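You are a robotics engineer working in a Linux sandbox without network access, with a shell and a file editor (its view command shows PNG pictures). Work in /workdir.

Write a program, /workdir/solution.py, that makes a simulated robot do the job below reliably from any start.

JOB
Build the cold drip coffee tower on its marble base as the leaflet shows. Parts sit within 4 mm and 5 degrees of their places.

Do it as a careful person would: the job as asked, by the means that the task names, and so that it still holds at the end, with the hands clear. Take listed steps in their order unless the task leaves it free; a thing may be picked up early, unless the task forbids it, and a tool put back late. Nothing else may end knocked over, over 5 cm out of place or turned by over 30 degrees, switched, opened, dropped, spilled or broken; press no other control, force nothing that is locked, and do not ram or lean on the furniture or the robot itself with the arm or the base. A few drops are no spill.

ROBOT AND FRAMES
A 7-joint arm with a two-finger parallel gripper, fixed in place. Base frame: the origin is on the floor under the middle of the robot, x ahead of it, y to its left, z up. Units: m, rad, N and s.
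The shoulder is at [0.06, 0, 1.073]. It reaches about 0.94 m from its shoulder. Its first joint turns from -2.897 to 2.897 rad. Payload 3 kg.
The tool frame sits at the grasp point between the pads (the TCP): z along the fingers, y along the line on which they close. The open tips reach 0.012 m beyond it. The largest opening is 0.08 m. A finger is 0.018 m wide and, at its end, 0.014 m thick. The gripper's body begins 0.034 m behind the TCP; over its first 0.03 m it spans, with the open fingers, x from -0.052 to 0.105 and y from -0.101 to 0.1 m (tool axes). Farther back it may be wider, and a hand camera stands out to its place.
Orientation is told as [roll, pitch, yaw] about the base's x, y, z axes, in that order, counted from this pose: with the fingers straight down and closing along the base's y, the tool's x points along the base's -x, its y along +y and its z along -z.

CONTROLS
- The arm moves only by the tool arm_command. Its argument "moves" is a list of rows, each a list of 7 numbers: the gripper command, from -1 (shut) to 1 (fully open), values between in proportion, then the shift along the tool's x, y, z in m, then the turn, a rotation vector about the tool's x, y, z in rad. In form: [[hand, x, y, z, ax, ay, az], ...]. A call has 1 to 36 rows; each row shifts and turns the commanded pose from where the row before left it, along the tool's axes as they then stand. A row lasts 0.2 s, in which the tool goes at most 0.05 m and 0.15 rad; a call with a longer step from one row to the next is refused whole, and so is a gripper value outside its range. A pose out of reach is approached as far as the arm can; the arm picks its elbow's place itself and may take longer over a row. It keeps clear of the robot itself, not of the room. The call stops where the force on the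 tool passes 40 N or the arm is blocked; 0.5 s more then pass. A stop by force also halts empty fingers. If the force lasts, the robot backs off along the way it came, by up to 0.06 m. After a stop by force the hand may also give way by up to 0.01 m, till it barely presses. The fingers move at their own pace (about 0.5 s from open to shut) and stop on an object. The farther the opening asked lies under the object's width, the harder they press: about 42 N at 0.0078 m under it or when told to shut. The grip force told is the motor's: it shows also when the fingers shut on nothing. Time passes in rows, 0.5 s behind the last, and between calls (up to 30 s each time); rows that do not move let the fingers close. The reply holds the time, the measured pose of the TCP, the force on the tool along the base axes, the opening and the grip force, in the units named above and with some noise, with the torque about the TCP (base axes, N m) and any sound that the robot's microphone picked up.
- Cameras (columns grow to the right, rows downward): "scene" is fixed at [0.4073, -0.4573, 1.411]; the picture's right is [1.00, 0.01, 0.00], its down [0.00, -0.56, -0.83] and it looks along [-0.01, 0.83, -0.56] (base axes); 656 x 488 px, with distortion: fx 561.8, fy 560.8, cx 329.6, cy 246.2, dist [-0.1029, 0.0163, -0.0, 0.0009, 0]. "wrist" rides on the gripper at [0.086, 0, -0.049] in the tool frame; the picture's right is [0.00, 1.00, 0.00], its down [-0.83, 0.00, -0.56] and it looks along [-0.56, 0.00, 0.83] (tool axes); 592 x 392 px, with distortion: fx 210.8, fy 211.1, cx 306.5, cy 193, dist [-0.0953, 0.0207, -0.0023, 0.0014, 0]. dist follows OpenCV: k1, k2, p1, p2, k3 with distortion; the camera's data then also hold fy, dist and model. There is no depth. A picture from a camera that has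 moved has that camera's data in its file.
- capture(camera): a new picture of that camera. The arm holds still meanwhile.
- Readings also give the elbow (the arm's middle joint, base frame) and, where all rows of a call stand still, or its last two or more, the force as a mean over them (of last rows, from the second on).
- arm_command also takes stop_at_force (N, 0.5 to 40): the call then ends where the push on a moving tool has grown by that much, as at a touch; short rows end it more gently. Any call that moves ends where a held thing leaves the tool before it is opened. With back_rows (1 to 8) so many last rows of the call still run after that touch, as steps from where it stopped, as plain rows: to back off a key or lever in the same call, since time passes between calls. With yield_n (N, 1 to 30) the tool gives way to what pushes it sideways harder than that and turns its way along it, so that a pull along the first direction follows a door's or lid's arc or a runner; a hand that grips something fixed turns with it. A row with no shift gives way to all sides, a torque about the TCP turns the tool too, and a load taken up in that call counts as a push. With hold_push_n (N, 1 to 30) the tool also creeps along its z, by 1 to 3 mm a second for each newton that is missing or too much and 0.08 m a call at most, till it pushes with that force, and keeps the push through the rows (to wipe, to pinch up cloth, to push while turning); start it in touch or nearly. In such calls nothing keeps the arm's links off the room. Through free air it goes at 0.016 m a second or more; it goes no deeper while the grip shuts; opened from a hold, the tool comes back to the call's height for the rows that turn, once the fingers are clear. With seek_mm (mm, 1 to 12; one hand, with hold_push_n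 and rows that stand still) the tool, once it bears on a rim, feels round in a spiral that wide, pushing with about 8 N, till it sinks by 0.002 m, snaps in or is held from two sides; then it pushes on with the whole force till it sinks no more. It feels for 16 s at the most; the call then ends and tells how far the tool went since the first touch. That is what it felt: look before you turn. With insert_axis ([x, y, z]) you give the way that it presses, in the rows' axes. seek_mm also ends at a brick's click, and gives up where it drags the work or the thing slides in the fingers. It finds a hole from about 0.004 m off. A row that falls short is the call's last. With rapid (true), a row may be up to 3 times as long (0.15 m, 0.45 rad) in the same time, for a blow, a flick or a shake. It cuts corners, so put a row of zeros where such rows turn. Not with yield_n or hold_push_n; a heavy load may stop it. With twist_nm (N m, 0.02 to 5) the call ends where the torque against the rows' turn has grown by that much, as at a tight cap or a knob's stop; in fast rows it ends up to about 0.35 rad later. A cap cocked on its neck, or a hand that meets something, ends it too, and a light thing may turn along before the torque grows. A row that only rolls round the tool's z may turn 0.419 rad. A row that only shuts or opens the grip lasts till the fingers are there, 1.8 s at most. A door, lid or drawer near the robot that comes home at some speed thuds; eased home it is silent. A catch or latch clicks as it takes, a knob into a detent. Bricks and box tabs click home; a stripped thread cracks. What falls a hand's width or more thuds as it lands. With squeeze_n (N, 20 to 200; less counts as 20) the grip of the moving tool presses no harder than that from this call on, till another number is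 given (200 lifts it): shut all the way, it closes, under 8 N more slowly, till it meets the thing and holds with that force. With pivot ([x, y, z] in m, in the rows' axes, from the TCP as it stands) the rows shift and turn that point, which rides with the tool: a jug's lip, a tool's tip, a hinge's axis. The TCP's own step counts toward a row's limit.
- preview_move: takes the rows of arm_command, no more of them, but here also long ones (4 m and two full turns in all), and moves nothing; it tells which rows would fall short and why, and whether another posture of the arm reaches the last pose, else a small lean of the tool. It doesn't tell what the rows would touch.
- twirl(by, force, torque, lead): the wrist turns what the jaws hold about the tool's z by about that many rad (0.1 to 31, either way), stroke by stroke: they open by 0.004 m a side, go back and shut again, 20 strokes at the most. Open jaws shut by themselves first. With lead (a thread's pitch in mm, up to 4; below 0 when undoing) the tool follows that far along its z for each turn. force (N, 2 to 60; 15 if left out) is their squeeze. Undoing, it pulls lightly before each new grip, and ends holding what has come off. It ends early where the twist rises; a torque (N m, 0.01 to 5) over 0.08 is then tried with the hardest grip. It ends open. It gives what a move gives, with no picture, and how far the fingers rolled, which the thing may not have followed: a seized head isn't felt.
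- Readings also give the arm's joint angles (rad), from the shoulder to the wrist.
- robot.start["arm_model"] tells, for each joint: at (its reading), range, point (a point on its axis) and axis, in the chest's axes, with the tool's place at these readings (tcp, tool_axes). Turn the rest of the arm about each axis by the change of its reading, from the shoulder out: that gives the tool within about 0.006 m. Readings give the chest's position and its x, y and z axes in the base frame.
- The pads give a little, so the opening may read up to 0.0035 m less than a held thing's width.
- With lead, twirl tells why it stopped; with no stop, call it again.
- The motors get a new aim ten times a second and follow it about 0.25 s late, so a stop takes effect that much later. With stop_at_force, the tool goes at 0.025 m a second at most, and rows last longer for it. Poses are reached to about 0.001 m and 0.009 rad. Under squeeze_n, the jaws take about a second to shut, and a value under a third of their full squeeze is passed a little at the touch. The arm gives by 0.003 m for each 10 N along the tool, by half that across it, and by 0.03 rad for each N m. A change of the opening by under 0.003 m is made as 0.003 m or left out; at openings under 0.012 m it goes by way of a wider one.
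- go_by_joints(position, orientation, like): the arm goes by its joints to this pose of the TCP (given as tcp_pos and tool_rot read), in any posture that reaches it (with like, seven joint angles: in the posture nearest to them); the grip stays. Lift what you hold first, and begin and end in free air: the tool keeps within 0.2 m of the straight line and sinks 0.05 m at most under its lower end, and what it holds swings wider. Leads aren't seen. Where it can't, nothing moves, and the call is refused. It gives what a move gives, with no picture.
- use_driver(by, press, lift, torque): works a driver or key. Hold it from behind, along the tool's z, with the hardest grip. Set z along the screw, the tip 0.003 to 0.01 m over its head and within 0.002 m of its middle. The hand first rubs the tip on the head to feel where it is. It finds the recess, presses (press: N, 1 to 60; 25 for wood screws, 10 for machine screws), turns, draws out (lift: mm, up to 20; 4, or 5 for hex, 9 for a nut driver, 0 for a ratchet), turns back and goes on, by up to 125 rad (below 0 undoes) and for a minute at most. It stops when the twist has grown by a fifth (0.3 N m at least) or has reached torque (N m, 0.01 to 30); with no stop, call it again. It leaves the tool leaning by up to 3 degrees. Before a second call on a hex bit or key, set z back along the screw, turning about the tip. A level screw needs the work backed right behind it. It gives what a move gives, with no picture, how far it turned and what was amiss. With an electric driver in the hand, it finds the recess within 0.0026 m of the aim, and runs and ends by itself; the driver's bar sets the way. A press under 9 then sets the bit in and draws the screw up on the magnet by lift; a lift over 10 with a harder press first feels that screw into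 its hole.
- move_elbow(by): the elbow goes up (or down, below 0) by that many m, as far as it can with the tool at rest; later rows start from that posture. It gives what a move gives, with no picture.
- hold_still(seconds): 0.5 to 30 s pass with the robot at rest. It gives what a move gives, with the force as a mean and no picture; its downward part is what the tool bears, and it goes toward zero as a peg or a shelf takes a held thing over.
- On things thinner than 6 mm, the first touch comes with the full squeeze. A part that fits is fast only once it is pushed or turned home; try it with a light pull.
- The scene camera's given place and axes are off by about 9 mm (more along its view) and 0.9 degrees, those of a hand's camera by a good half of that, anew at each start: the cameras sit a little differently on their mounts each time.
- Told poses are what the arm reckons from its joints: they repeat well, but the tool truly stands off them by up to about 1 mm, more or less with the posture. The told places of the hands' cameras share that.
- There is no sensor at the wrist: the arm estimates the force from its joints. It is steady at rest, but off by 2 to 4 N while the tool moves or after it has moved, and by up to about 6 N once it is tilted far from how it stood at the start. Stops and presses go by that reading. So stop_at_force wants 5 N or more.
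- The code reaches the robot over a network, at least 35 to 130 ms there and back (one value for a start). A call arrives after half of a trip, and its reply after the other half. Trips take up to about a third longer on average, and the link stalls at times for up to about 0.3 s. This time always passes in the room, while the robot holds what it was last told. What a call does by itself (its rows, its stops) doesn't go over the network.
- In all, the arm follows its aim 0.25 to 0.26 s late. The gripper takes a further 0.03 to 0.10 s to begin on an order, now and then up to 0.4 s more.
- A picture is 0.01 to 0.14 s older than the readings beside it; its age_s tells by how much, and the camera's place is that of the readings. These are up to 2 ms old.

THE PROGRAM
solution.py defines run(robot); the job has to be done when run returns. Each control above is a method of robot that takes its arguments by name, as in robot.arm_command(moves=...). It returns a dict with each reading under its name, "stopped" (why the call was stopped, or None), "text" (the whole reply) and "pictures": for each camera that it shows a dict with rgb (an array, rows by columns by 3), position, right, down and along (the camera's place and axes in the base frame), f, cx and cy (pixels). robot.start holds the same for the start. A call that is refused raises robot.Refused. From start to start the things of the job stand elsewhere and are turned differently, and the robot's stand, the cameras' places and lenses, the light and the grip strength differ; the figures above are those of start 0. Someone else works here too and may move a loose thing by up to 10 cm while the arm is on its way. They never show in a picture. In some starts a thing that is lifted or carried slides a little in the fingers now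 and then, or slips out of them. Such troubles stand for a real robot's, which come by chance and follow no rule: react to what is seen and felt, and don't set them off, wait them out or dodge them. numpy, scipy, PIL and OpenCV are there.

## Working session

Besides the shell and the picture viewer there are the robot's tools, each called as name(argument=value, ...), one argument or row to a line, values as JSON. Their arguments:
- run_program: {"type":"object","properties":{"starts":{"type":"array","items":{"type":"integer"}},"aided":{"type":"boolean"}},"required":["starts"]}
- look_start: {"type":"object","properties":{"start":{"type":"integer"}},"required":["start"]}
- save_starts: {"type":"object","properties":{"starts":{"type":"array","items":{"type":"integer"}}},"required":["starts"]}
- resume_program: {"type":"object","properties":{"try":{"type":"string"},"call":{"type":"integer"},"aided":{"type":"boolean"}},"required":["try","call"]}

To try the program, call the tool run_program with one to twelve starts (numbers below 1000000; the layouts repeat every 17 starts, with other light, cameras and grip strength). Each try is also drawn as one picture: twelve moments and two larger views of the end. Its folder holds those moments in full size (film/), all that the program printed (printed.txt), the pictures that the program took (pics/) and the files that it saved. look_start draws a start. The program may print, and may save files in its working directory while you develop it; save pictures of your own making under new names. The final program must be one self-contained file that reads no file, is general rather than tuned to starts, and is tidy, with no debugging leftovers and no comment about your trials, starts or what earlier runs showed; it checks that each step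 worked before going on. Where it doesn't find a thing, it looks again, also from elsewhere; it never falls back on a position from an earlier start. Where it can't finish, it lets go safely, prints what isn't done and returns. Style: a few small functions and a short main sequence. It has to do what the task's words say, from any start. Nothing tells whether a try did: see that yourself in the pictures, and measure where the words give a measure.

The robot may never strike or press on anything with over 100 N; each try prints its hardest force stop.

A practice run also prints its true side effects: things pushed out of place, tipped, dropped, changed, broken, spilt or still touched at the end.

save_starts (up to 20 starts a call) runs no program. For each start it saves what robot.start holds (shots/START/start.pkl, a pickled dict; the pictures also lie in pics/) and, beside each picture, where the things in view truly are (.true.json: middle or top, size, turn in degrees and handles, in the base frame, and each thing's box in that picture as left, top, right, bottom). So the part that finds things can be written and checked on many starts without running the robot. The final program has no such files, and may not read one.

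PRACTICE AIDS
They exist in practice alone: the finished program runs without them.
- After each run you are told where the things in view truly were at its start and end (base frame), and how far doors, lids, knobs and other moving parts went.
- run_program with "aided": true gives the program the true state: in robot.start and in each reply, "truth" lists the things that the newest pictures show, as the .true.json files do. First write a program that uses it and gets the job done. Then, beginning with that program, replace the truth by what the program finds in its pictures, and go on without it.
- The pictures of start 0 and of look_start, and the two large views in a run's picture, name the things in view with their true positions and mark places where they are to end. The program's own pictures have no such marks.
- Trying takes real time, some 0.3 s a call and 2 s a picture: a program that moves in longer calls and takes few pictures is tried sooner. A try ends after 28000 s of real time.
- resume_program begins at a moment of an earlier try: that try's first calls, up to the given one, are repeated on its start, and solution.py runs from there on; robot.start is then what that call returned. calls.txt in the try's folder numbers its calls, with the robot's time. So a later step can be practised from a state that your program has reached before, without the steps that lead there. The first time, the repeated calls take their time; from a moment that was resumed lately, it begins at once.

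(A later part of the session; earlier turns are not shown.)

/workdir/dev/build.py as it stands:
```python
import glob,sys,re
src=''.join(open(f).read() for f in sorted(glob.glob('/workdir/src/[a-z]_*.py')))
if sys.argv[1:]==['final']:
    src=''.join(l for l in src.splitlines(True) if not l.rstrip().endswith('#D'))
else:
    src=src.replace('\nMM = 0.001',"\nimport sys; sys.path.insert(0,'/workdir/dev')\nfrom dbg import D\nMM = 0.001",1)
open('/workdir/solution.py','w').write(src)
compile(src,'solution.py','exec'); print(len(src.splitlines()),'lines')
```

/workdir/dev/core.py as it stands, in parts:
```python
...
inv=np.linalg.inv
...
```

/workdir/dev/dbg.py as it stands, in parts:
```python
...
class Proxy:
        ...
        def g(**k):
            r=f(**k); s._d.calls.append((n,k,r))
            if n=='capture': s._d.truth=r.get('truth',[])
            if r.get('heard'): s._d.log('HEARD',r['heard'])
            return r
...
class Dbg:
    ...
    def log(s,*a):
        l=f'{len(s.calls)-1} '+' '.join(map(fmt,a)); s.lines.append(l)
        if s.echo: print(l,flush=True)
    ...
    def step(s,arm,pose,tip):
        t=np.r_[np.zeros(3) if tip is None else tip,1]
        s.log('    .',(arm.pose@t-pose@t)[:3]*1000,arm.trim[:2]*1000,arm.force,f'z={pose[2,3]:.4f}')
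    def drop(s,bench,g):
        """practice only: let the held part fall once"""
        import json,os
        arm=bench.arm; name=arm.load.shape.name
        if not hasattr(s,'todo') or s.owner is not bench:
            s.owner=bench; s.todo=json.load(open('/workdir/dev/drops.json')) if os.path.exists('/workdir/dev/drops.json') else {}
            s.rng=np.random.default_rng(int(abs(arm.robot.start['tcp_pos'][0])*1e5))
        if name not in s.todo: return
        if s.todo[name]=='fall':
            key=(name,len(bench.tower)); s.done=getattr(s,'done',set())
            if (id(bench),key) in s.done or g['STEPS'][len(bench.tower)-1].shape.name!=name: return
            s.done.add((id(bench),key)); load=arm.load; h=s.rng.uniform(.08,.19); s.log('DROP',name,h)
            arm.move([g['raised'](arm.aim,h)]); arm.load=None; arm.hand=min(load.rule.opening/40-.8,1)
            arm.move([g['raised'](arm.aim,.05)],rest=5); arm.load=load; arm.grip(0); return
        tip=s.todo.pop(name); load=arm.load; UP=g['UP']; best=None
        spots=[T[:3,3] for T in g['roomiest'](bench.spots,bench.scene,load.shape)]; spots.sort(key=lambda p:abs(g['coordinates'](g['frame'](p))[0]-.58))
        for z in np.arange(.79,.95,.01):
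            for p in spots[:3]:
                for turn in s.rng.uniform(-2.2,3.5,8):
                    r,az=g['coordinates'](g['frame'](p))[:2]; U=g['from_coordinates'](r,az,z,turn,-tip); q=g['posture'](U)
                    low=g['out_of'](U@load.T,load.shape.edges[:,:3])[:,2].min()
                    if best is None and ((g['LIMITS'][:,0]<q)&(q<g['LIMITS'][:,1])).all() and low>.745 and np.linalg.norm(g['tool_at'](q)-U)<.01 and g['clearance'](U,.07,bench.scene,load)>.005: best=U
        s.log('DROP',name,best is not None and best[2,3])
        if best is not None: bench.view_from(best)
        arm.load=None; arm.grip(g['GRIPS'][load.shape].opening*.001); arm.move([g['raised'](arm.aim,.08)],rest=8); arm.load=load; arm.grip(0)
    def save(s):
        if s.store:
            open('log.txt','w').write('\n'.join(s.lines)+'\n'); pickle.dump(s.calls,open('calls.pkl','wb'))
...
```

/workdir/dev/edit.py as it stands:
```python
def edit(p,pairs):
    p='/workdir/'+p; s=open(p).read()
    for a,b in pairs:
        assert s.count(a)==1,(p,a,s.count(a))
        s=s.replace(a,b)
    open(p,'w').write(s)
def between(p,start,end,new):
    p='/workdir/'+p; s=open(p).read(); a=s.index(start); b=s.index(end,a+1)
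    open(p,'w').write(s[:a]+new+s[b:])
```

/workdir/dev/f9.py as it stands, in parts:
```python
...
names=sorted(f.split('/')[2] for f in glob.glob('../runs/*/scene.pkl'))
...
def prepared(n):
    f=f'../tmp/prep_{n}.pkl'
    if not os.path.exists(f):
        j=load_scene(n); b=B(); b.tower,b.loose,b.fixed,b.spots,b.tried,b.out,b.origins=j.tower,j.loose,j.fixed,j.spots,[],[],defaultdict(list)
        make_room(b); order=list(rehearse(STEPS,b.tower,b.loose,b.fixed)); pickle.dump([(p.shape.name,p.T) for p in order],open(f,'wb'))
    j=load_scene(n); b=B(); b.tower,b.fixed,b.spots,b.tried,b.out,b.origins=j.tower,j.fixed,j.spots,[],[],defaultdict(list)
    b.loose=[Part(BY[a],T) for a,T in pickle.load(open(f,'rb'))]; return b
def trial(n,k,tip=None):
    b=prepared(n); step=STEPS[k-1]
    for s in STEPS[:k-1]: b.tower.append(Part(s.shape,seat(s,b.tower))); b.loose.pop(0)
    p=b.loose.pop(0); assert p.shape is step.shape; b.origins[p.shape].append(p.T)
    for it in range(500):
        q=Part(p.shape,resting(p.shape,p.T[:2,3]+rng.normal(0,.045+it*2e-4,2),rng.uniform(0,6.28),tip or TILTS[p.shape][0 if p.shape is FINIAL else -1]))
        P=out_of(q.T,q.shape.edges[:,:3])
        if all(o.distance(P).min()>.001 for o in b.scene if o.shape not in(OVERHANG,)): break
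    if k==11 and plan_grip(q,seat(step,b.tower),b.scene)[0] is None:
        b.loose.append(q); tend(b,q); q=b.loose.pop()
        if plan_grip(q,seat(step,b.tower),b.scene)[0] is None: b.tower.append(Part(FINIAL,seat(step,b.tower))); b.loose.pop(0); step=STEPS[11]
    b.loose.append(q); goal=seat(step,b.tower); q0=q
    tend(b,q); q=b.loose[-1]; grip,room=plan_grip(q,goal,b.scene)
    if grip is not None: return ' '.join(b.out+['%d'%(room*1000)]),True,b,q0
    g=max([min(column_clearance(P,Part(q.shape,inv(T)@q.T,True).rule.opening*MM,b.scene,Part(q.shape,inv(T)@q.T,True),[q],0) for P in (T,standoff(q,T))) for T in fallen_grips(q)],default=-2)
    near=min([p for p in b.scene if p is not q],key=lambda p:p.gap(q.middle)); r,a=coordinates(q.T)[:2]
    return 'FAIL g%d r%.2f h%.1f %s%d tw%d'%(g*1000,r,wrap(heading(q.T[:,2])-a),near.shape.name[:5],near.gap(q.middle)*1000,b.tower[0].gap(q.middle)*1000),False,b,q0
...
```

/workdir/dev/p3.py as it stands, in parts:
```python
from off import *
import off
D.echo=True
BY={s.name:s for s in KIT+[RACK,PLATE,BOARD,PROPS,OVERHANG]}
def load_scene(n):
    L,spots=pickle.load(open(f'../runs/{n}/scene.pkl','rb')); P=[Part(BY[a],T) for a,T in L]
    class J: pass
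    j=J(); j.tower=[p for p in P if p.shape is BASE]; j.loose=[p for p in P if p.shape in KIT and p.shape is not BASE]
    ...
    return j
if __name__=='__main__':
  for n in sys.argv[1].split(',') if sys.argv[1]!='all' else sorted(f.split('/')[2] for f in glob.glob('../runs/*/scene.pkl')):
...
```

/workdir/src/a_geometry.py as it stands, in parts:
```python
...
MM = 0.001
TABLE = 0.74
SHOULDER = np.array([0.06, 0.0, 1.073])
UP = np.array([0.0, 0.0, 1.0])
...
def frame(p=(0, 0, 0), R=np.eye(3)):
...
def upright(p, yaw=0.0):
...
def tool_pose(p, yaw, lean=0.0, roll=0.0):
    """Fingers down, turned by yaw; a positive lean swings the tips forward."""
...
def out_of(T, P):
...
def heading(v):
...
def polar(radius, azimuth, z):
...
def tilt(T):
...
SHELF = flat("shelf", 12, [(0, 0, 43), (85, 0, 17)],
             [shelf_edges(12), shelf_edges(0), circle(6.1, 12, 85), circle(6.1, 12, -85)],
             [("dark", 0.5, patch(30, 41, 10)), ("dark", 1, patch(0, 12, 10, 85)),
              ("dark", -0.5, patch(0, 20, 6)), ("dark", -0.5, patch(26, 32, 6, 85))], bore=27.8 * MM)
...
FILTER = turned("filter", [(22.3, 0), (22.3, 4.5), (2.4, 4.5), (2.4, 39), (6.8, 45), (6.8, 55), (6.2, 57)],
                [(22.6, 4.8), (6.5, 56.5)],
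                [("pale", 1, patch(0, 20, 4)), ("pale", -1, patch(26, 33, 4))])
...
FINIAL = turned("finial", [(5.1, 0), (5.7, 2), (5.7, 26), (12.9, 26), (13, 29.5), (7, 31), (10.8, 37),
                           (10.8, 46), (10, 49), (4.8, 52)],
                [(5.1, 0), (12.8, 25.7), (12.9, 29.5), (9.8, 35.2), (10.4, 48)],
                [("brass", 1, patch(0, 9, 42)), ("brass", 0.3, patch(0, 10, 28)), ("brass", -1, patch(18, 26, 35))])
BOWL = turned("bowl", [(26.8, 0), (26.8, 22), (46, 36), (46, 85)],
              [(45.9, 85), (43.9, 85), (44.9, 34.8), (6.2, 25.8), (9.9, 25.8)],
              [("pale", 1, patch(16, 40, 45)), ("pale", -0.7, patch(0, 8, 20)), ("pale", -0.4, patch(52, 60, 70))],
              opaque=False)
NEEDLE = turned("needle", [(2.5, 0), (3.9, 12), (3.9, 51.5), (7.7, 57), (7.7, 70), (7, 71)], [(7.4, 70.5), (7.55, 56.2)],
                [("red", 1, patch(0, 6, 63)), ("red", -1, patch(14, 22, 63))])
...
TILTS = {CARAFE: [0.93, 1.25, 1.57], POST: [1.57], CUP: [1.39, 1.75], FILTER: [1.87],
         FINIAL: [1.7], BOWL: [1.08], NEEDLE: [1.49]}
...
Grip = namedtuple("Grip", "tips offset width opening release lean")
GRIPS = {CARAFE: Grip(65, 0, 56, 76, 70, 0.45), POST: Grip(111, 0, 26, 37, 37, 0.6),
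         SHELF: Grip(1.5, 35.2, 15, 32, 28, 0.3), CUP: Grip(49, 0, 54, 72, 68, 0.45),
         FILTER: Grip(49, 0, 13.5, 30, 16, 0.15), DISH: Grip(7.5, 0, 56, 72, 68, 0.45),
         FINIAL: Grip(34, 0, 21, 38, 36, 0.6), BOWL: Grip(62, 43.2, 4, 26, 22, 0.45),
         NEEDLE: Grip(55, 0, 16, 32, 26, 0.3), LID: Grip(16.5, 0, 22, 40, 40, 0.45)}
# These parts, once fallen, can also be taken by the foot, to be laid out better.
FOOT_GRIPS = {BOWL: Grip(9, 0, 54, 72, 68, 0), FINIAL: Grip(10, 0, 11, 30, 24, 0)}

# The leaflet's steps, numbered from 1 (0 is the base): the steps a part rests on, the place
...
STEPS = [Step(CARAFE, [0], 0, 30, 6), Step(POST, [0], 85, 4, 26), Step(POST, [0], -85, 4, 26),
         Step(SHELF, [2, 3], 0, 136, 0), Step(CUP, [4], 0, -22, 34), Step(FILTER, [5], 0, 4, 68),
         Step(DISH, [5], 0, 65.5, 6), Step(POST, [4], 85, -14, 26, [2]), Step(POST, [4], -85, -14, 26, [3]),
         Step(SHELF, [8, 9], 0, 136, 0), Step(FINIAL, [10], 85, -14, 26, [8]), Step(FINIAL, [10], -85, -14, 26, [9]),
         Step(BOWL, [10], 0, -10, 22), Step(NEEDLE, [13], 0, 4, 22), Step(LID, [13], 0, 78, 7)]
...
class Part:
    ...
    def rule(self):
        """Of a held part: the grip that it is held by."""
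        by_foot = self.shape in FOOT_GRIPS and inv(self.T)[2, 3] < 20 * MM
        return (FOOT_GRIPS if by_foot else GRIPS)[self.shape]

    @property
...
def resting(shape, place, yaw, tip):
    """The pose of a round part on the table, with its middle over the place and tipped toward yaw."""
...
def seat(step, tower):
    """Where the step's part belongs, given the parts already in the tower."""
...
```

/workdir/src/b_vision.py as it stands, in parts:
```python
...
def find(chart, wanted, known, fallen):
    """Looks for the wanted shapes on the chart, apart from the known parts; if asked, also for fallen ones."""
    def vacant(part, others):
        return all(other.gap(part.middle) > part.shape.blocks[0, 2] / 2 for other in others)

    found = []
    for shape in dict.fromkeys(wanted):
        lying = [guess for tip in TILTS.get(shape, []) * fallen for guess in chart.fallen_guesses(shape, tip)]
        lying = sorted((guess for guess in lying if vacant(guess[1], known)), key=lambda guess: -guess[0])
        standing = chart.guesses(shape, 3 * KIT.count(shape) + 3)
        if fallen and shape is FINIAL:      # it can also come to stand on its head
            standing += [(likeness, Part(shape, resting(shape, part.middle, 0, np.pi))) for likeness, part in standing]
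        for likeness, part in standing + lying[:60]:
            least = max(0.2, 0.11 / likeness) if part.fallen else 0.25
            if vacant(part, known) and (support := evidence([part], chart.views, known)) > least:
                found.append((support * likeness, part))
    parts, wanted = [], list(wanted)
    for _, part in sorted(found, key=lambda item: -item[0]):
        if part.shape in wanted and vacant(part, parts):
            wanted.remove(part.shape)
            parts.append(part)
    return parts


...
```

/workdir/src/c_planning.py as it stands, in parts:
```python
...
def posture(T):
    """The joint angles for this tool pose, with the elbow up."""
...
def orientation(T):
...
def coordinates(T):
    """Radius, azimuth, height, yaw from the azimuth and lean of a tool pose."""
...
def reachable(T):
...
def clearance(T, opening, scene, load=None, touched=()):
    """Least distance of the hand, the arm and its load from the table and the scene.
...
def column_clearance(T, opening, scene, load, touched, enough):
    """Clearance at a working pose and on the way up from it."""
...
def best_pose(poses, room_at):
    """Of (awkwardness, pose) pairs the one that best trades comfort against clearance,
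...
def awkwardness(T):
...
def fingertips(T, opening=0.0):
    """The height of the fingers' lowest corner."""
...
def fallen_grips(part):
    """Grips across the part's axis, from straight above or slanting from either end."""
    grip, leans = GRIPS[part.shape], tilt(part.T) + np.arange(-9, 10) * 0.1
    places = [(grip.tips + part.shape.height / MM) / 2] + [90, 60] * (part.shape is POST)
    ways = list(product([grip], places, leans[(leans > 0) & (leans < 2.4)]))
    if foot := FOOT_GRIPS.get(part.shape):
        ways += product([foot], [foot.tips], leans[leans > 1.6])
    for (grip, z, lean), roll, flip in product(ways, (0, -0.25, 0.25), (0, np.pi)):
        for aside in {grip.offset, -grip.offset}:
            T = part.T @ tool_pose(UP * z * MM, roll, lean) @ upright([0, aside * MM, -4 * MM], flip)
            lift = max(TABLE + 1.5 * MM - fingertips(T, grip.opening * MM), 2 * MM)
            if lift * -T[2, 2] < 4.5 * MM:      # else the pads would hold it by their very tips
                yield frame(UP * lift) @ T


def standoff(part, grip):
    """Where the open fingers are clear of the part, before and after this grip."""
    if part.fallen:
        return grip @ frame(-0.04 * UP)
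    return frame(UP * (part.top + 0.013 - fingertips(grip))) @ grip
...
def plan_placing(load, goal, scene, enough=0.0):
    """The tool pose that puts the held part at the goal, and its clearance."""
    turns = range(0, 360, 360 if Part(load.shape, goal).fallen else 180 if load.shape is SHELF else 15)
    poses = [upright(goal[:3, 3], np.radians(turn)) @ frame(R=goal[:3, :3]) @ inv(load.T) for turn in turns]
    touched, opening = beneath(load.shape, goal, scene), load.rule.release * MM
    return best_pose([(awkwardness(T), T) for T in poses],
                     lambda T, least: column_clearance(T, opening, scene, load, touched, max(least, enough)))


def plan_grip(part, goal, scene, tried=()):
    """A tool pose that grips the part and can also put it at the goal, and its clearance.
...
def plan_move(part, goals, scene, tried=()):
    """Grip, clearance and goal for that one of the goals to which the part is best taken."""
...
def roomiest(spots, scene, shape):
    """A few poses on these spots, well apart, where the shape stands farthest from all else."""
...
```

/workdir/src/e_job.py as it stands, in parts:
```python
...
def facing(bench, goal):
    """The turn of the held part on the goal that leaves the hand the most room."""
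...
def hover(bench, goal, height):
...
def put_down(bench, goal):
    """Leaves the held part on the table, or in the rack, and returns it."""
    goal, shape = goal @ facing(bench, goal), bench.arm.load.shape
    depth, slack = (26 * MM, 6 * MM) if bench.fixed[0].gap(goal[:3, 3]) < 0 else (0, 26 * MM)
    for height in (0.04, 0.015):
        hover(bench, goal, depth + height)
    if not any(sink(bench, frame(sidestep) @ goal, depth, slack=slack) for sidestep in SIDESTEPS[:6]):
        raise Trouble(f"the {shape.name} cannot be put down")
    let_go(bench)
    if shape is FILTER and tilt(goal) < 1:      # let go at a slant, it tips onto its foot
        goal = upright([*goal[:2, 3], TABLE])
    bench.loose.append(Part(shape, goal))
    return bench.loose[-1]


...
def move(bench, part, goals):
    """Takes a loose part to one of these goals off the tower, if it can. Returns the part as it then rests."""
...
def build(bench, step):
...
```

View /workdir/tmp/a.png

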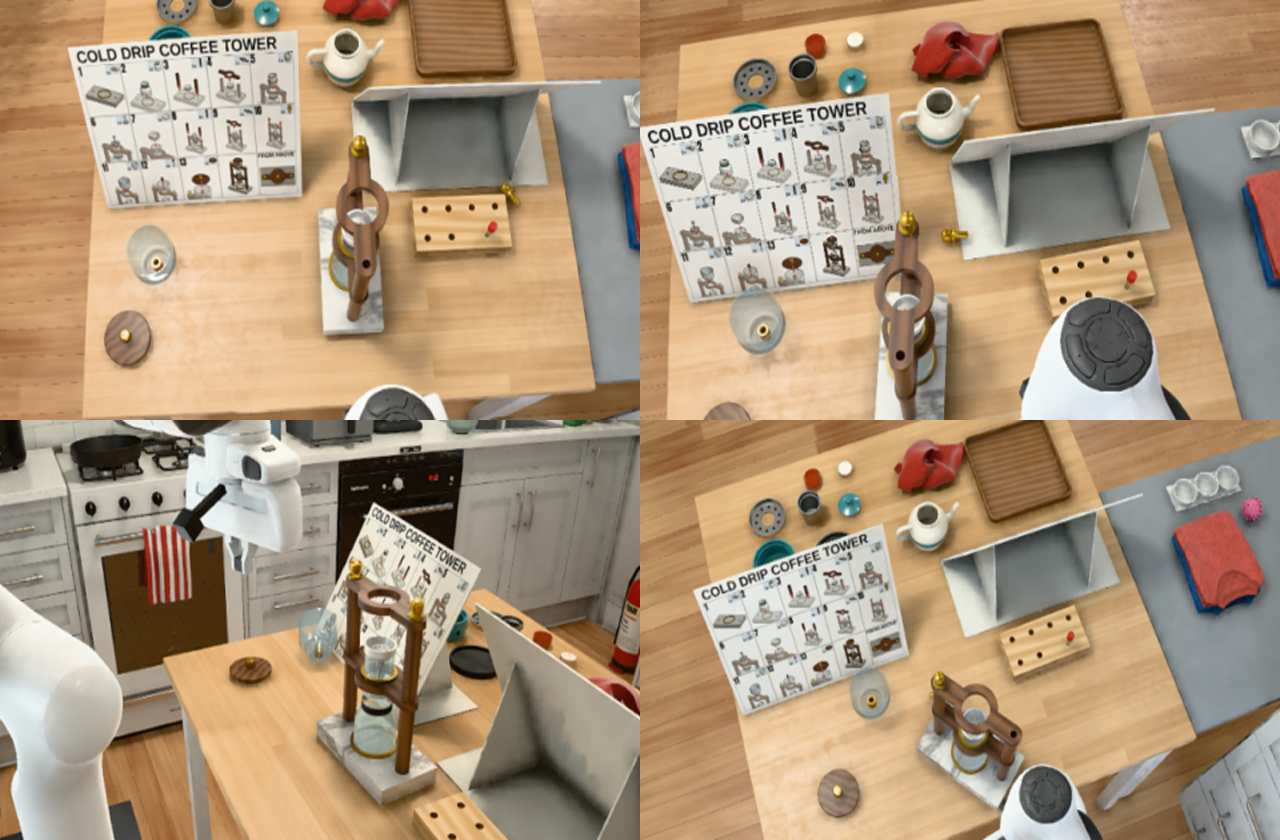

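```bash
cd /workdir; dev/show.sh 035_start171 537 575; dev/show.sh 035_start167 507 545 | head -8; cd dev; cat > e1.py <<'EOF'
from edit import *
edit('src/b_vision.py',[('''            standing += [(likeness, Part(shape, resting(shape, part.middle, 0, np.pi))) for likeness, part in standing]
''','''            standing += [(likeness, Part(shape, resting(shape, part.middle, heading(SHOULDER - part.middle), np.pi)))
                         for likeness, part in standing]
''')])
edit('dev/f9.py',[("        P=out_of(q.T,q.shape.edges[:,:3])\n","        if tip: q.T=resting(p.shape,q.middle,heading(SHOULDER-q.middle),np.pi)\n        P=out_of(q.T,q.shape.edges[:,:3])\n")])
EOF
python3 e1.py; OMP_NUM_THREADS=1 timeout 560 python3 f9.py 12 0 3.1416
```

```text
537 found ((finial FALLEN <-0.2 -0.3 0.5 T97>)) missing ()
537  bed -1000 8.87
537 STEP 0 finial MOVE 8.87 [0.46 0.40]
542  seen 0.433 <-0.2 -0.4 0.3 T97>
544  seen 0.453 <-0.0 -0.1 0.1 T97>
553  width 0.0213 [0.30 0.10 1.30]
554  placing 18.6 [0.89 0.40]
558  held 0.363 <-0.3 0.9 -0.8 T96> d[0.29 0.09 2.32] tilt 2.9 SLID tipped
560  held 0.612 <0.5 0.7 -0.9 T99> d[0.11 0.12 -0.06] tilt 0.1  
566  down -0.733 <0.5 0.9 -16.3 T99> [-1.20 0.70 11.4]
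569 STEP 11 finial 16.3 [1.03 0.45]
573  seen 0.513 <0.3 0.6 -0.1>
575  seen 0.488 <0.1 0.9 -0.6>
507 found ((finial FALLEN <0.0 1.1 0.9 T97>)) missing ()
507  bed -1000 9.65
507 STEP 0 finial MOVE 17.9 [0.45 -0.10]
512  seen 0.572 <-0.0 0.4 1.1 T97>
514  seen 0.587 <-0.2 0.4 0.7 T97>
524  width 0.021 [1.60 1.00 -0.70]
525  placing 40 [-0.82 -0.10]
529  held 0.499 <-0.1 -0.1 0.3 T96> d[0.34 0.19 0.16] tilt 0.1  
== 12 finial 1 / 14 298 s: FAIL g3 r0.52 h-3.1 base42 tw42 | FAIL g29 r0.53 h-3.1 base64 tw64 | FAIL g17 r0.56 h-3.1 base49 tw49 | FAIL g-22 r0.56 h-3.1 base19 tw19 | FAIL g21 r0.39 h3.1 base80 tw80 | FAIL g8 r0.70 h-3.1 card'21 tw277 | FAIL g-4 r0.70 h3.1 card'40 tw257 | FAIL g-24 r0.77 h3.1 card'25 tw112 | FAIL g30 r0.44 h-3.1 rack244 tw323 | FAIL g30 r0.44 h-3.1 base50 tw50 | m1 9 | FAIL g12 r0.54 h-3.1 base41 tw41 | FAIL g29 r0.53 h-3.1 rack49 tw147 | FAIL g30 r0.66 h-3.1 card'67 tw366
```

```bash
cd /workdir/dev; cat > e1.py <<'EOF'
from edit import *
between('src/e_job.py','def tend(bench, part):','def build(','''def lay_out(bench, part, goals, later, spots):
    """Lays a fallen part on one of the spots, if it will be easier to take to the goals from there."""
    shape, room = part.shape, plan_move(part, goals, later)[1]
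    tip = min(TILTS[shape], key=lambda tip: abs(tip - tilt(part.T)))

    def room_at(bed, enough):
        first = plan_grip(part, bed, bench.scene)[1]
        return first if first <= enough else min(first, max(plan_move(Part(shape, bed), goals, later)[1], MM))

    beds = [(0, resting(shape, spot, yaw, tip)) for spot in spots for yaw in np.arange(8) * np.pi / 4]
    bed, more = best_pose(beds if room < 4 * MM else [], room_at)
    D.log(" bed", room * 1000, more * 1000)  #D
    return move(bench, part, [bed]) if more > room + 2 * MM else part


def tend(bench, part):
    """A fallen part is gripped at a slant to be set upright, for which it may first have to be laid out,
    even twice. The needle and the filter, which go inside vessels, are stood up to be gripped anew."""
    shape, tower = part.shape, list(bench.tower)
    while (step := STEPS[len(tower) - 1]).shape is not shape:
        tower.append(Part(step.shape, seat(step, tower)))
    later = tower + [p for p in bench.loose if p is not part] + bench.fixed
    spots = [T[:3, 3] for T in roomiest(bench.spots, later, shape)]
    goals = {NEEDLE: bench.origins[NEEDLE][:1], FILTER: [resting(shape, spot, 0, 0.45) for spot in spots]
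             }.get(shape, [seat(step, tower)])
    if (laid := lay_out(bench, part, goals, later, spots)) is not part:
        part = lay_out(bench, laid, goals, later, spots)
    if shape in (NEEDLE, FILTER):
        move(bench, part, goals)


''')
EOF
python3 e1.py; export OMP_NUM_THREADS=1; (timeout 1500 python3 f9.py 13 1 > ../tmp/f9a.txt 2>&1 &); timeout 570 python3 f9.py 12 0 3.1416; cat ../tmp/f9a.txt
```

```text
== 12 finial 1 / 14 290 s: FAIL g3 r0.52 h-3.1 base42 tw42 | FAIL g29 r0.53 h-3.1 base64 tw64 | FAIL g17 r0.56 h-3.1 base49 tw49 | FAIL g-22 r0.56 h-3.1 base19 tw19 | FAIL g21 r0.39 h3.1 base80 tw80 | FAIL g8 r0.70 h-3.1 card'21 tw277 | FAIL g-4 r0.70 h3.1 card'40 tw257 | FAIL g-24 r0.77 h3.1 card'25 tw112 | FAIL g30 r0.44 h-3.1 rack244 tw323 | FAIL g30 r0.44 h-3.1 base50 tw50 | m1 9 | FAIL g12 r0.54 h-3.1 base41 tw41 | FAIL g29 r0.53 h-3.1 rack49 tw147 | FAIL g30 r0.66 h-3.1 card'67 tw366
== 13 bowl 14 / 14 162 s: m11 13 | m8 16 | 16 | 13 | 13 | 9 | 4 | m11 16 | 16 | 9 | 16 | 16 | m8 16 | 13
```

```bash
cd /workdir/dev; cat > f10.py <<'EOF'
import sys; sys.argv=sys.argv[:1]
from f9 import *
b=prepared(names[8]); sc=b.tower+b.fixed
for r in(.45,.6):
  q=Part(FINIAL,resting(FINIAL,polar(r,heading(b.loose[0].middle-SHOULDER)+.3,0),0,0)); q.T=resting(FINIAL,q.middle,heading(SHOULDER-q.middle),np.pi)
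  for T in fallen_grips(q):
    load=Part(FINIAL,inv(T)@q.T,True)
    if load.rule.width>15 or abs(orientation(T)[0])>.05: continue
    c=column_clearance(T,.03,[q],load,[q],0); out=[]
    if c<0: continue
    for yaw in np.arange(8)*np.pi/4:
        bed=resting(FINIAL,polar(.55,0,0),yaw,1.7); U=bed@inv(load.T); out.append('%d'%(column_clearance(U,.024,[],load,[],0)*1000))
    print(r,np.round(coordinates(T)[3:],2),round(c*1000),'bed lean %.2f z%.0f'%(coordinates(U)[4],(U[2,3]-TABLE)*1000),*out)
EOF
OMP_NUM_THREADS=1 timeout 200 python3 f10.py | head -30
```

```text
0.45 [ 3.14 -0.  ] 30 bed lean 1.44 z16 -1000 -1000 -1000 -1000 -1000 -1000 -1000 -1000
0.45 [ 0. -0.] 30 bed lean -1.44 z16 -1000 -1000 -1000 -1000 -1000 -1000 -1000 -1000
0.45 [ 3.39 -0.  ] 30 bed lean 1.29 z16 -1000 -1000 -1000 -1000 -1000 -1000 -1000 -1000
0.45 [ 0.25 -0.  ] 30 bed lean -1.29 z16 -1000 -1000 -1000 -1000 -1000 -1000 -1000 -1000
0.45 [ 2.89 -0.  ] 30 bed lean 1.29 z16 -1000 -1000 -1000 -1000 -1000 -1000 -1000 -1000
0.45 [-0.25 -0.  ] 30 bed lean -1.29 z16 -1000 -1000 -1000 -1000 -1000 -1000 -1000 -1000
0.45 [3.14 0.1 ] 30 bed lean 1.54 z16 -1000 -1000 -1000 -1000 -1000 -1000 -1000 -1000
0.45 [ 0.  -0.1] 30 bed lean -1.54 z16 -1000 -1000 -1000 -1000 -1000 -1000 -1000 -1000
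0.45 [3.39 0.1 ] 30 bed lean 1.32 z16 -1000 -1000 -1000 -1000 -1000 -1000 -1000 -1000
0.45 [ 0.25 -0.1 ] 30 bed lean -1.32 z16 -1000 -1000 -1000 -1000 -1000 -1000 -1000 -1000
0.45 [2.89 0.1 ] 30 bed lean 1.32 z16 -1000 -1000 -1000 -1000 -1000 -1000 -1000 -1000
0.45 [-0.25 -0.1 ] 30 bed lean -1.32 z16 -1000 -1000 -1000 -1000 -1000 -1000 -1000 -1000
0.45 [3.14 0.2 ] 29 bed lean 1.50 z15 -1000 -1000 -1000 -1000 -1000 -1000 -1000 -1000
0.45 [ 0.  -0.2] 29 bed lean -1.50 z15 -1000 -1000 -1000 -1000 -1000 -1000 -1000 -1000
0.45 [3.39 0.2 ] 29 bed lean 1.31 z15 -1000 -1000 -1000 -1000 -1000 -1000 -1000 -1000
0.45 [ 0.25 -0.2 ] 29 bed lean -1.31 z15 -1000 -1000 -1000 -1000 -1000 -1000 -1000 -1000
0.45 [2.89 0.2 ] 29 bed lean 1.31 z15 -1000 -1000 -1000 -1000 -1000 -1000 -1000 -1000
0.45 [-0.25 -0.2 ] 29 bed lean -1.31 z15 -1000 -1000 -1000 -1000 -1000 -1000 -1000 -1000
0.45 [3.14 0.3 ] 29 bed lean 1.40 z15 -1000 -1000 -1000 -1000 -1000 -1000 -1000 -1000
0.45 [ 0.  -0.3] 29 bed lean -1.40 z15 -1000 -1000 -1000 -1000 -1000 -1000 -1000 -1000
0.45 [3.39 0.3 ] 29 bed lean 1.27 z15 -1000 -1000 -1000 -1000 -1000 -1000 -1000 -1000
0.45 [ 0.25 -0.3 ] 29 bed lean -1.27 z15 -1000 -1000 -1000 -1000 -1000 -1000 -1000 -1000
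0.45 [2.89 0.3 ] 29 bed lean 1.27 z15 -1000 -1000 -1000 -1000 -1000 -1000 -1000 -1000
0.45 [-0.25 -0.3 ] 29 bed lean -1.27 z15 -1000 -1000 -1000 -1000 -1000 -1000 -1000 -1000
0.45 [3.14 0.4 ] 29 bed lean 1.30 z15 -1000 -1000 -1000 -1000 -1000 -1000 -1000 -1000
0.45 [ 0.  -0.4] 29 bed lean -1.30 z15 -1000 -1000 -1000 -1000 -1000 -1000 -1000 -1000
0.45 [3.39 0.4 ] 29 bed lean 1.21 z15 -1000 -1000 -1000 -1000 -1000 -1000 -1000 -1000
0.45 [ 0.25 -0.4 ] 29 bed lean -1.21 z15 -1000 -1000 -1000 -1000 -1000 -1000 -1000 -1000
0.45 [2.89 0.4 ] 29 bed lean 1.21 z15 -1000 -1000 -1000 -1000 -1000 -1000 -1000 -1000
0.45 [-0.25 -0.4 ] 29 bed lean -1.21 z15 -1000 -1000 -1000 -1000 -1000 -1000 -1000 -1000Exception ignored on flushing sys.stdout:
BrokenPipeError: [Errno 32] Broken pipe
```

```bash
cd /workdir/dev; cat > f10.py <<'EOF'
from off import *
for r in(.45,):
  q=Part(FINIAL,resting(FINIAL,polar(r,0,0),np.pi,np.pi))
  for T in list(fallen_grips(q))[12:80:3]:
    load=Part(FINIAL,inv(T)@q.T,True)
    print(np.round(coordinates(T)[3:],2),load.rule.width,reachable(T),round(clearance(T,.03,[q],None,[q])*1000),round(column_clearance(T,.03,[q],load,[q],0)*1000),np.round(posture(T),2))
EOF
OMP_NUM_THREADS=1 timeout 200 python3 f10.py
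```

```text
[ 3.14 -0.9 ] 11 False 29 -1000 [ 0.    0.34  0.    2.6  -3.14  0.7   0.  ]
[0.25 0.9 ] 11 False -9 -1000 [-0.06  0.34  0.    2.6   2.77  0.71 -3.05]
[ 3.14 -0.8 ] 11 False 29 -1000 [ 0.    0.34  0.    2.55 -3.14  0.54  0.  ]
[0.25 0.8 ] 11 False 2 -1000 [-0.03  0.34  0.    2.55  2.76  0.56 -3.01]
[ 3.14 -0.7 ] 11 False 29 -1000 [-0.    0.35  0.    2.48 -3.14  0.39  0.  ]
[0.25 0.7 ] 11 False 14 -1000 [-0.    0.34  0.    2.49  2.73  0.41 -2.95]
[ 3.14 -0.6 ] 11 False 29 -1000 [-0.    0.37  0.    2.41  3.14  0.24  0.  ]
[0.25 0.6 ] 11 False 25 -1000 [ 0.03  0.36  0.    2.44  2.66  0.27 -2.86]
[ 3.14 -0.5 ] 11 False 29 -1000 [-0.    0.4   0.    2.34 -3.14  0.1  -0.  ]
[0.25 0.5 ] 11 False 29 -1000 [ 0.05  0.38  0.    2.41  2.54  0.17 -2.72]
[ 3.14 -0.4 ] 11 False 29 -1000 [ 0.    0.42  0.    2.72 -3.14  0.4   0.  ]
[0.25 0.4 ] 11 False 29 -1000 [ 0.01  0.37  0.    2.62  2.77  0.26 -3.01]
[ 3.14 -0.3 ] 11 False 29 -1000 [-0.    0.38  0.    2.69 -3.14  0.23  0.  ]
[0.25 0.3 ] 11 False 29 -1000 [ 0.03  0.37  0.    2.68  2.83  0.21 -3.04]
[ 3.14 -0.2 ] 11 False 29 -1000 [ 0.    0.54  0.    2.09  0.    0.32 -3.14]
[0.25 0.2 ] 11 False 29 -1000 [-0.04  0.49  0.    2.19  0.21  0.27 -0.49]
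[ 3.14 -0.1 ] 11 False 30 -1000 [-0.    0.34  0.    2.6   0.    0.11 -3.14]
[0.25 0.1 ] 11 False 30 -1000 [ 0.03  0.34  0.    2.59  0.19  0.12 -0.41]
[ 3.14 -0.  ] 11 True 30 30 [-0.    0.34  0.    2.54  0.    0.26 -3.14]
[ 0.25 -0.  ] 11 True 30 30 [ 0.    0.34  0.    2.54  0.    0.26 -0.25]
[3.14 0.1 ] 11 True 30 30 [-0.    0.35  0.    2.48  0.    0.42 -3.14]
[ 0.25 -0.1 ] 11 True 30 30 [ 0.    0.35  0.    2.48 -0.06  0.41 -0.19]
[3.14 0.2 ] 11 True 29 29 [-0.    0.37  0.    2.41  0.    0.57 -3.14]
```

```bash
cd /workdir/dev; cat > e1.py <<'EOF'
from edit import *
edit('src/b_vision.py',[('''            standing += [(likeness, Part(shape, resting(shape, part.middle, heading(SHOULDER - part.middle), np.pi)))
                         for likeness, part in standing]
''','''            standing += [(likeness, Part(shape, resting(shape, part.middle, 0, np.pi))) for likeness, part in standing]
''')])
edit('src/c_planning.py',[
('''    for (grip, z, lean), roll, flip in product(ways, (0, -0.25, 0.25), (0, np.pi)):
''','''    rolls = np.arange(5) * np.pi / 5 if tilt(part.T) > 3 else (0, -0.25, 0.25)
    for (grip, z, lean), roll, flip in product(ways, rolls, (0, np.pi)):
'''),
('''    turns = range(0, 360, 360 if Part(load.shape, goal).fallen else 180 if load.shape is SHELF else 15)
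    poses = [upright(goal[:3, 3], np.radians(turn)) @ frame(R=goal[:3, :3]) @ inv(load.T) for turn in turns]
''','''    if Part(load.shape, goal).fallen:       # it is rolled so that the fingers stand level
        ways = [goal @ upright((0, 0, 0), side - heading(load.T[1])) for side in (-np.pi / 2, np.pi / 2)]
    else:
        turns = np.radians(range(0, 360, 180 if load.shape is SHELF else 15))
        ways = [upright(goal[:3, 3], turn) @ frame(R=goal[:3, :3]) for turn in turns]
'''),
('''    return best_pose([(awkwardness(T), T) for T in poses],''','''    return best_pose([(awkwardness(T), T) for T in ways @ inv(load.T)],''')])
edit('src/e_job.py',[
('''    goal, shape = goal @ facing(bench, goal), bench.arm.load.shape
''','''    pose, shape = goal @ facing(bench, goal), bench.arm.load.shape
'''),
('hover(bench, goal, depth + height)','hover(bench, pose, depth + height)'),
('frame(sidestep) @ goal, depth, slack','frame(sidestep) @ pose, depth, slack')])
EOF
python3 e1.py; export OMP_NUM_THREADS=1; (timeout 1500 python3 f9.py 13,1 0 > ../tmp/f9a.txt 2>&1 &); timeout 575 python3 f9.py 12 0 3.1416; cat ../tmp/f9a.txt
```

```text
== 13 bowl 12 / 14 210 s: m8 13 | 5 | m7 8 | 16 | 16 | 16 | m11 16 | 5 | FAIL g-4 r0.77 h0.2 lid62 tw208 | FAIL g0 r0.80 h0.4 card'69 tw225 | 13 | 5 | 16 | 5
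== 1 carafe 14 / 14 165 s: 7 | 13 | 5 | m11 12 | m5 13 | 13 | 1 | m7 11 | m1 13 | m11 13 | m11 13 | m3 12 | 13 | m9 13
```

```bash
cd /workdir/dev; export OMP_NUM_THREADS=1; (timeout 2500 python3 f9.py 12 0 3.1416 > ../tmp/f9a.txt 2>&1 &); timeout 570 python3 f9.py 12 0; sleep 100; cat ../tmp/f9a.txt
```

```text
== 12 finial 10 / 14 363 s: m14 9 | m5 9 | 9 | FAIL g-5 r0.58 h-2.7 base19 tw19 | m27 9 | 9 | FAIL g-3 r0.66 h-0.2 card'61 tw227 | m19 9 | 9 | m14 9 | m21 9 | FAIL g-2 r0.58 h1.5 rack23 tw136 | FAIL g-17 r0.42 h-0.3 base43 tw43 | m22 9
```

```bash
cd /workdir/dev; cat ../tmp/f9a.txt; cat > e1.py <<'EOF'
from edit import *
edit('src/a_geometry.py',[
('''# These parts, once fallen, can also be taken by the foot, to be laid out better.
FOOT_GRIPS = {BOWL: Grip(9, 0, 54, 72, 68, 0), FINIAL: Grip(10, 0, 11, 30, 24, 0)}
''','''# To lay it out better, a fallen bowl or finial can also be taken by its foot, and a finial from end to end.
FOOT_GRIPS = {BOWL: Grip(9, 0, 54, 72, 68, 0), FINIAL: Grip(10, 0, 11, 30, 24, 0)}
END_GRIP = Grip(26, 0, 52, 66, 64, 0)
'''),
('''        return (FOOT_GRIPS if by_foot else GRIPS)[self.shape]
''','''        return END_GRIP if abs(self.T[1, 2]) > 0.9 else (FOOT_GRIPS if by_foot else GRIPS)[self.shape]
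''')])
edit('src/c_planning.py',[
('''                yield frame(UP * lift) @ T

''','''                yield frame(UP * lift) @ T
    if part.shape is FINIAL and tilt(part.T) < 3:
        for side, lean in product((-np.pi / 2, np.pi / 2), np.arange(-5, 6) * 0.15):
            T = tool_pose(part.middle, heading(part.T[:, 2]) + side, lean)
            yield frame(UP * (TABLE + 1.5 * MM - fingertips(T))) @ T

'''),
('''        ways = [goal @ upright((0, 0, 0), side - heading(load.T[1])) for side in (-np.pi / 2, np.pi / 2)]
''','''        ways = [goal @ upright((0, 0, 0), -heading(load.T[2]))]
''')])
EOF
python3 e1.py; pgrep -f f9.py;  OMP_NUM_THREADS=1 timeout 570 python3 f9.py 12 0; cat ../tmp/f9a.txt
```

```text
11285
11288
== 12 finial 11 / 14 508 s: m14 9 | m25 9 | 9 | FAIL g-5 r0.58 h-2.7 base19 tw19 | m27 9 | 9 | FAIL g-1 r0.66 h-0.2 card'61 tw227 | m19 9 | 9 | m14 9 | m21 9 | FAIL g-1 r0.58 h1.5 rack23 tw136 | m13 9 | m22 9
== 12 finial 13 / 14 843 s: m13 9 | m13 9 | m13 9 | m11 9 | m13 9 | m4 9 | FAIL g-2 r0.70 h3.1 card'40 tw257 | m4 9 | m13 9 | m13 9 | m13 9 | m13 9 | m13 9 | m13 9
```

```bash
cd /workdir/dev; cat > e1.py <<'EOF'
from edit import *
edit('dev/dbg.py',[("s.log('DROP',name,h)\n","s.log('DROP',name,h); s.force(bench,g,name)\n"),
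("    def save(s):","""    def force(s,bench,g,name):
        if not s.todo.get('force'): return
        g.setdefault('_fg',g['fallen_grips']); g.setdefault('_tend',g['tend']); n=len(bench.tried); inv=np.linalg.inv
        want={('finial',11):52,('finial',12):11,('bowl',13):54}.get((name,len(bench.tower)))
        def fg(part):
            for T in g['_fg'](part):
                if len(bench.tried)>n or part not in bench.loose or g['Part'](part.shape,inv(T)@part.T,True).rule.width==want: yield T
        def tend(b,part):
            if want==11 and len(b.tried)==n and part.shape.name=='finial':
                spots=[T[:3,3] for T in g['roomiest'](b.spots,[p for p in b.scene if p is not part],part.shape)][:2]
                q=g['move'](b,part,[g['resting'](part.shape,p,y,np.pi) for p in spots for y in np.arange(6)*np.pi/3])
                if q is not part: b.loose.remove(q); s.log('DROP inverted'); raise g['Trouble']('inverted')
                b.tried.append(np.eye(4))
            g['_tend'](b,part)
        g['fallen_grips'],g['tend']=fg,tend
    def save(s):""")])
EOF
python3 e1.py; echo '{"finial":"fall","bowl":"fall","needle":1.0,"force":1}' > drops.json; cd ..; python3 dev/build.py; cp -r src tmp/src_v6
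```

```text
1420 lines
```

run_program(
  starts=[172,175,179,184],
  aided=true,
)

```text
start 172: the program ran to its end; ended at 1423 s after 1029 calls; force stops 0; side effects: none; picture: runs/036_start172/film.png
truly, at the start (base frame, m): marble tower base middle [0.563, 0.122, 0.758], turned -94.0 degrees; walnut post middle [0.657, -0.055, 0.81], turned -90.0 degrees; walnut post middle [0.657, -0.105, 0.81], turned -90.0 degrees; walnut post middle [0.657, -0.155, 0.81], turned -90.0 degrees; walnut post middle [0.657, -0.205, 0.81], turned -90.0 degrees; walnut ring shelf middle [0.513, -0.177, 0.746], turned -89.0 degrees; brass finial middle [0.457, 0.176, 0.766], turned -62.0 degrees; walnut ring shelf middle [0.408, -0.104, 0.746], turned -85.0 degrees; brass finial middle [0.603, -0.105, 0.768], turned -90.0 degrees; small glass carafe middle [0.577, 0.354, 0.781], turned 77.0 degrees; glass grounds cup middle [0.378, 0.116, 0.776], turned -145.0 degrees; steel filter disc middle [0.413, 0.291, 0.768], turned -94.0 degrees; white drip dish middle [0.383, 0.439, 0.749], turned 166.0 degrees; glass water bowl middle [0.617, 0.529, 0.782], turned -146.0 degrees; red valve needle middle [0.603, -0.18, 0.775], turned -90.0 degrees; walnut tower lid middle [0.442, 0.558, 0.756], turned -81.0 degrees
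truly, at the end (base frame, m): marble tower base middle [0.563, 0.122, 0.758], turned -94.0 degrees; walnut post middle [0.556, 0.037, 0.934], turned -74.0 degrees; walnut post middle [0.569, 0.207, 0.934], turned -91.0 degrees; walnut post middle [0.556, 0.037, 0.812], turned -89.0 degrees; walnut post middle [0.569, 0.207, 0.812], turned -15.0 degrees; walnut ring shelf middle [0.562, 0.122, 1.008], turned -94.0 degrees; brass finial middle [0.569, 0.207, 1.014], turned -47.0 degrees; walnut ring shelf middle [0.562, 0.122, 0.886], turned -94.0 degrees; brass finial middle [0.556, 0.037, 1.014], turned 172.0 degrees; small glass carafe middle [0.563, 0.122, 0.811], turned 62.0 degrees; glass grounds cup middle [0.562, 0.122, 0.894], turned -145.0 degrees; steel filter disc middle [0.562, 0.122, 0.89], turned -124.0 degrees; white drip dish middle [0.563, 0.122, 0.932], turned 134.0 degrees; glass water bowl middle [0.643, 0.405, 0.782], turned -89.0 degrees; red valve needle middle [0.603, -0.18, 0.775], turned -90.0 degrees; walnut tower lid middle [0.442, 0.558, 0.756], turned -81.0 degrees
Not done, because no bowl was found within reach: bowl, needle, lid

start 175: the program ran to its end; ended at 1515 s after 1039 calls; force stops 2, the hardest at 40 N; side effects: none; picture: runs/036_start175/film.png
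truly, at the start (base frame, m): marble tower base middle [0.608, 0.167, 0.758], turned -93.0 degrees; walnut post middle [0.707, -0.005, 0.81], turned -90.0 degrees; walnut post middle [0.707, -0.055, 0.81], turned -90.0 degrees; walnut post middle [0.707, -0.105, 0.81], turned -90.0 degrees; walnut post middle [0.707, -0.155, 0.81], turned -90.0 degrees; walnut ring shelf middle [0.56, -0.12, 0.746], turned -87.0 degrees; brass finial middle [0.452, 0.111, 0.766], turned -63.0 degrees; walnut ring shelf middle [0.443, -0.046, 0.746], turned -90.0 degrees; brass finial middle [0.779, 0.195, 0.766], turned -32.0 degrees; small glass carafe middle [0.587, 0.344, 0.781], turned -97.0 degrees; glass grounds cup middle [0.451, 0.387, 0.776], turned 18.0 degrees; steel filter disc middle [0.466, 0.178, 0.768], turned -169.0 degrees; white drip dish middle [0.472, 0.264, 0.749], turned 133.0 degrees; glass water bowl middle [0.598, 0.538, 0.782], turned -86.0 degrees; red valve needle middle [0.653, -0.13, 0.775], turned -90.0 degrees; walnut tower lid middle [0.45, 0.541, 0.756], turned -86.0 degrees
truly, at the end (base frame, m): marble tower base middle [0.608, 0.167, 0.758], turned -93.0 degrees; walnut post middle [0.604, 0.082, 0.934], turned -75.0 degrees; walnut post middle [0.612, 0.252, 0.934], turned -133.0 degrees; walnut post middle [0.604, 0.082, 0.812], turned -87.0 degrees; walnut post middle [0.612, 0.252, 0.812], turned -149.0 degrees; walnut ring shelf middle [0.608, 0.167, 1.008], turned -93.0 degrees; brass finial middle [0.612, 0.252, 1.014], turned -25.0 degrees; walnut ring shelf middle [0.608, 0.167, 0.886], turned -93.0 degrees; brass finial middle [0.604, 0.082, 1.014], turned 74.0 degrees; small glass carafe middle [0.607, 0.167, 0.811], turned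 -117.0 degrees; glass grounds cup middle [0.607, 0.168, 0.894], turned -11.0 degrees; steel filter disc middle [0.608, 0.168, 0.89], turned -168.0 degrees; white drip dish middle [0.607, 0.168, 0.932], turned 119.0 degrees; glass water bowl middle [0.609, 0.168, 1.034], turned -123.0 degrees; red valve needle middle [0.609, 0.168, 1.031], turned -7.0 degrees; walnut tower lid middle [0.609, 0.168, 1.086], turned -118.0 degrees

start 179: the program ran to its end; ended at 1429 s after 968 calls; force stops 0; side effects: none; picture: runs/036_start179/film.png
truly, at the start (base frame, m): marble tower base middle [0.391, 0.524, 0.758], turned 123.0 degrees; walnut post middle [0.587, 0.424, 0.81], turned -48.0 degrees; walnut post middle [0.621, 0.387, 0.81], turned -48.0 degrees; walnut post middle [0.655, 0.35, 0.81], turned -48.0 degrees; walnut post middle [0.688, 0.313, 0.81], turned -48.0 degrees; walnut ring shelf middle [0.572, 0.216, 0.746], turned -46.0 degrees; brass finial middle [0.472, 0.384, 0.766], turned -116.0 degrees; walnut ring shelf middle [0.413, 0.232, 0.746], turned -50.0 degrees; brass finial middle [0.341, 0.354, 0.766], turned -26.0 degrees; small glass carafe middle [0.284, 0.681, 0.781], turned -56.0 degrees; glass grounds cup middle [0.254, 0.376, 0.776], turned 15.0 degrees; steel filter disc middle [0.006, 0.583, 0.768], turned -25.0 degrees; white drip dish middle [0.183, 0.46, 0.749], turned -81.0 degrees; glass water bowl middle [0.188, 0.75, 0.782], turned 135.0 degrees; red valve needle middle [0.632, 0.295, 0.775], turned -48.0 degrees; walnut tower lid middle [0.15, 0.601, 0.756], turned 161.0 degrees
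truly, at the end (base frame, m): marble tower base middle [0.391, 0.524, 0.758], turned 123.0 degrees; walnut post middle [0.438, 0.453, 0.934], turned -33.0 degrees; walnut post middle [0.345, 0.596, 0.934], turned -61.0 degrees; walnut post middle [0.437, 0.453, 0.812], turned -61.0 degrees; walnut post middle [0.345, 0.596, 0.812], turned -61.0 degrees; walnut ring shelf middle [0.392, 0.524, 1.008], turned -57.0 degrees; brass finial middle [0.345, 0.596, 1.014], turned -130.0 degrees; walnut ring shelf middle [0.391, 0.524, 0.886], turned -57.0 degrees; brass finial middle [0.438, 0.453, 1.014], turned -53.0 degrees; small glass carafe middle [0.392, 0.525, 0.811], turned -89.0 degrees; glass grounds cup middle [0.392, 0.524, 0.894], turned 16.0 degrees; steel filter disc middle [0.392, 0.524, 0.89], turned -55.0 degrees; white drip dish middle [0.392, 0.524, 0.932], turned -96.0 degrees; glass water bowl middle [0.391, 0.524, 1.034], turned 118.0 degrees; walnut tower lid middle [0.391, 0.524, 1.086], turned 133.0 degrees

start 184: the program ran to its end; ended at 1142 s after 775 calls; force stops 0; side effects: dt bowl was dropped, not set down; dt finial was dropped, not set down; picture: runs/036_start184/film.png
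truly, at the start (base frame, m): marble tower base middle [0.38, 0.575, 0.758], turned 134.0 degrees; walnut post middle [0.562, 0.45, 0.81], turned -47.0 degrees; walnut post middle [0.596, 0.414, 0.81], turned -47.0 degrees; walnut post middle [0.631, 0.377, 0.81], turned -47.0 degrees; walnut post middle [0.665, 0.341, 0.81], turned -47.0 degrees; walnut ring shelf middle [0.505, 0.202, 0.746], turned 45.0 degrees; brass finial middle [0.262, 0.528, 0.766], turned 26.0 degrees; walnut ring shelf middle [0.313, 0.289, 0.746], turned 138.0 degrees; brass finial middle [0.306, 0.491, 0.766], turned -148.0 degrees; small glass carafe middle [0.133, 0.635, 0.781], turned 153.0 degrees; glass grounds cup middle [0.361, 0.413, 0.776], turned 168.0 degrees; steel filter disc middle [0.128, 0.492, 0.768], turned -24.0 degrees; white drip dish middle [0.019, 0.592, 0.749], turned -81.0 degrees; glass water bowl middle [0.151, 0.81, 0.782], turned -40.0 degrees; red valve needle middle [0.609, 0.322, 0.775], turned -47.0 degrees; walnut tower lid middle [-0.011, 0.732, 0.756], turned 128.0 degrees
truly, at the end (base frame, m): marble tower base middle [0.38, 0.575, 0.758], turned 134.0 degrees; walnut post middle [0.439, 0.514, 0.934], turned -33.0 degrees; walnut post middle [0.321, 0.637, 0.934], turned -61.0 degrees; walnut post middle [0.439, 0.513, 0.812], turned -76.0 degrees; walnut post middle [0.321, 0.637, 0.812], turned -38.0 degrees; walnut ring shelf middle [0.38, 0.575, 0.886], turned 134.0 degrees; brass finial middle [0.439, 0.514, 1.014], turned -69.0 degrees; walnut ring shelf middle [0.38, 0.575, 1.008], turned 134.0 degrees; brass finial middle [0.321, 0.636, 1.014], turned -133.0 degrees; small glass carafe middle [0.379, 0.575, 0.811], turned 123.0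 degrees; glass grounds cup middle [0.379, 0.575, 0.894], turned 169.0 degrees; steel filter disc middle [0.38, 0.575, 0.89], turned -53.0 degrees; white drip dish middle [0.38, 0.575, 0.932], turned -110.0 degrees; glass water bowl middle [0.116, 0.773, 0.782], turned -49.0 degrees; red valve needle middle [0.609, 0.322, 0.775], turned -47.0 degrees; walnut tower lid middle [-0.011, 0.732, 0.756], turned 128.0 degrees
Not done, because no bowl was found within reach: bowl, needle, lid
```

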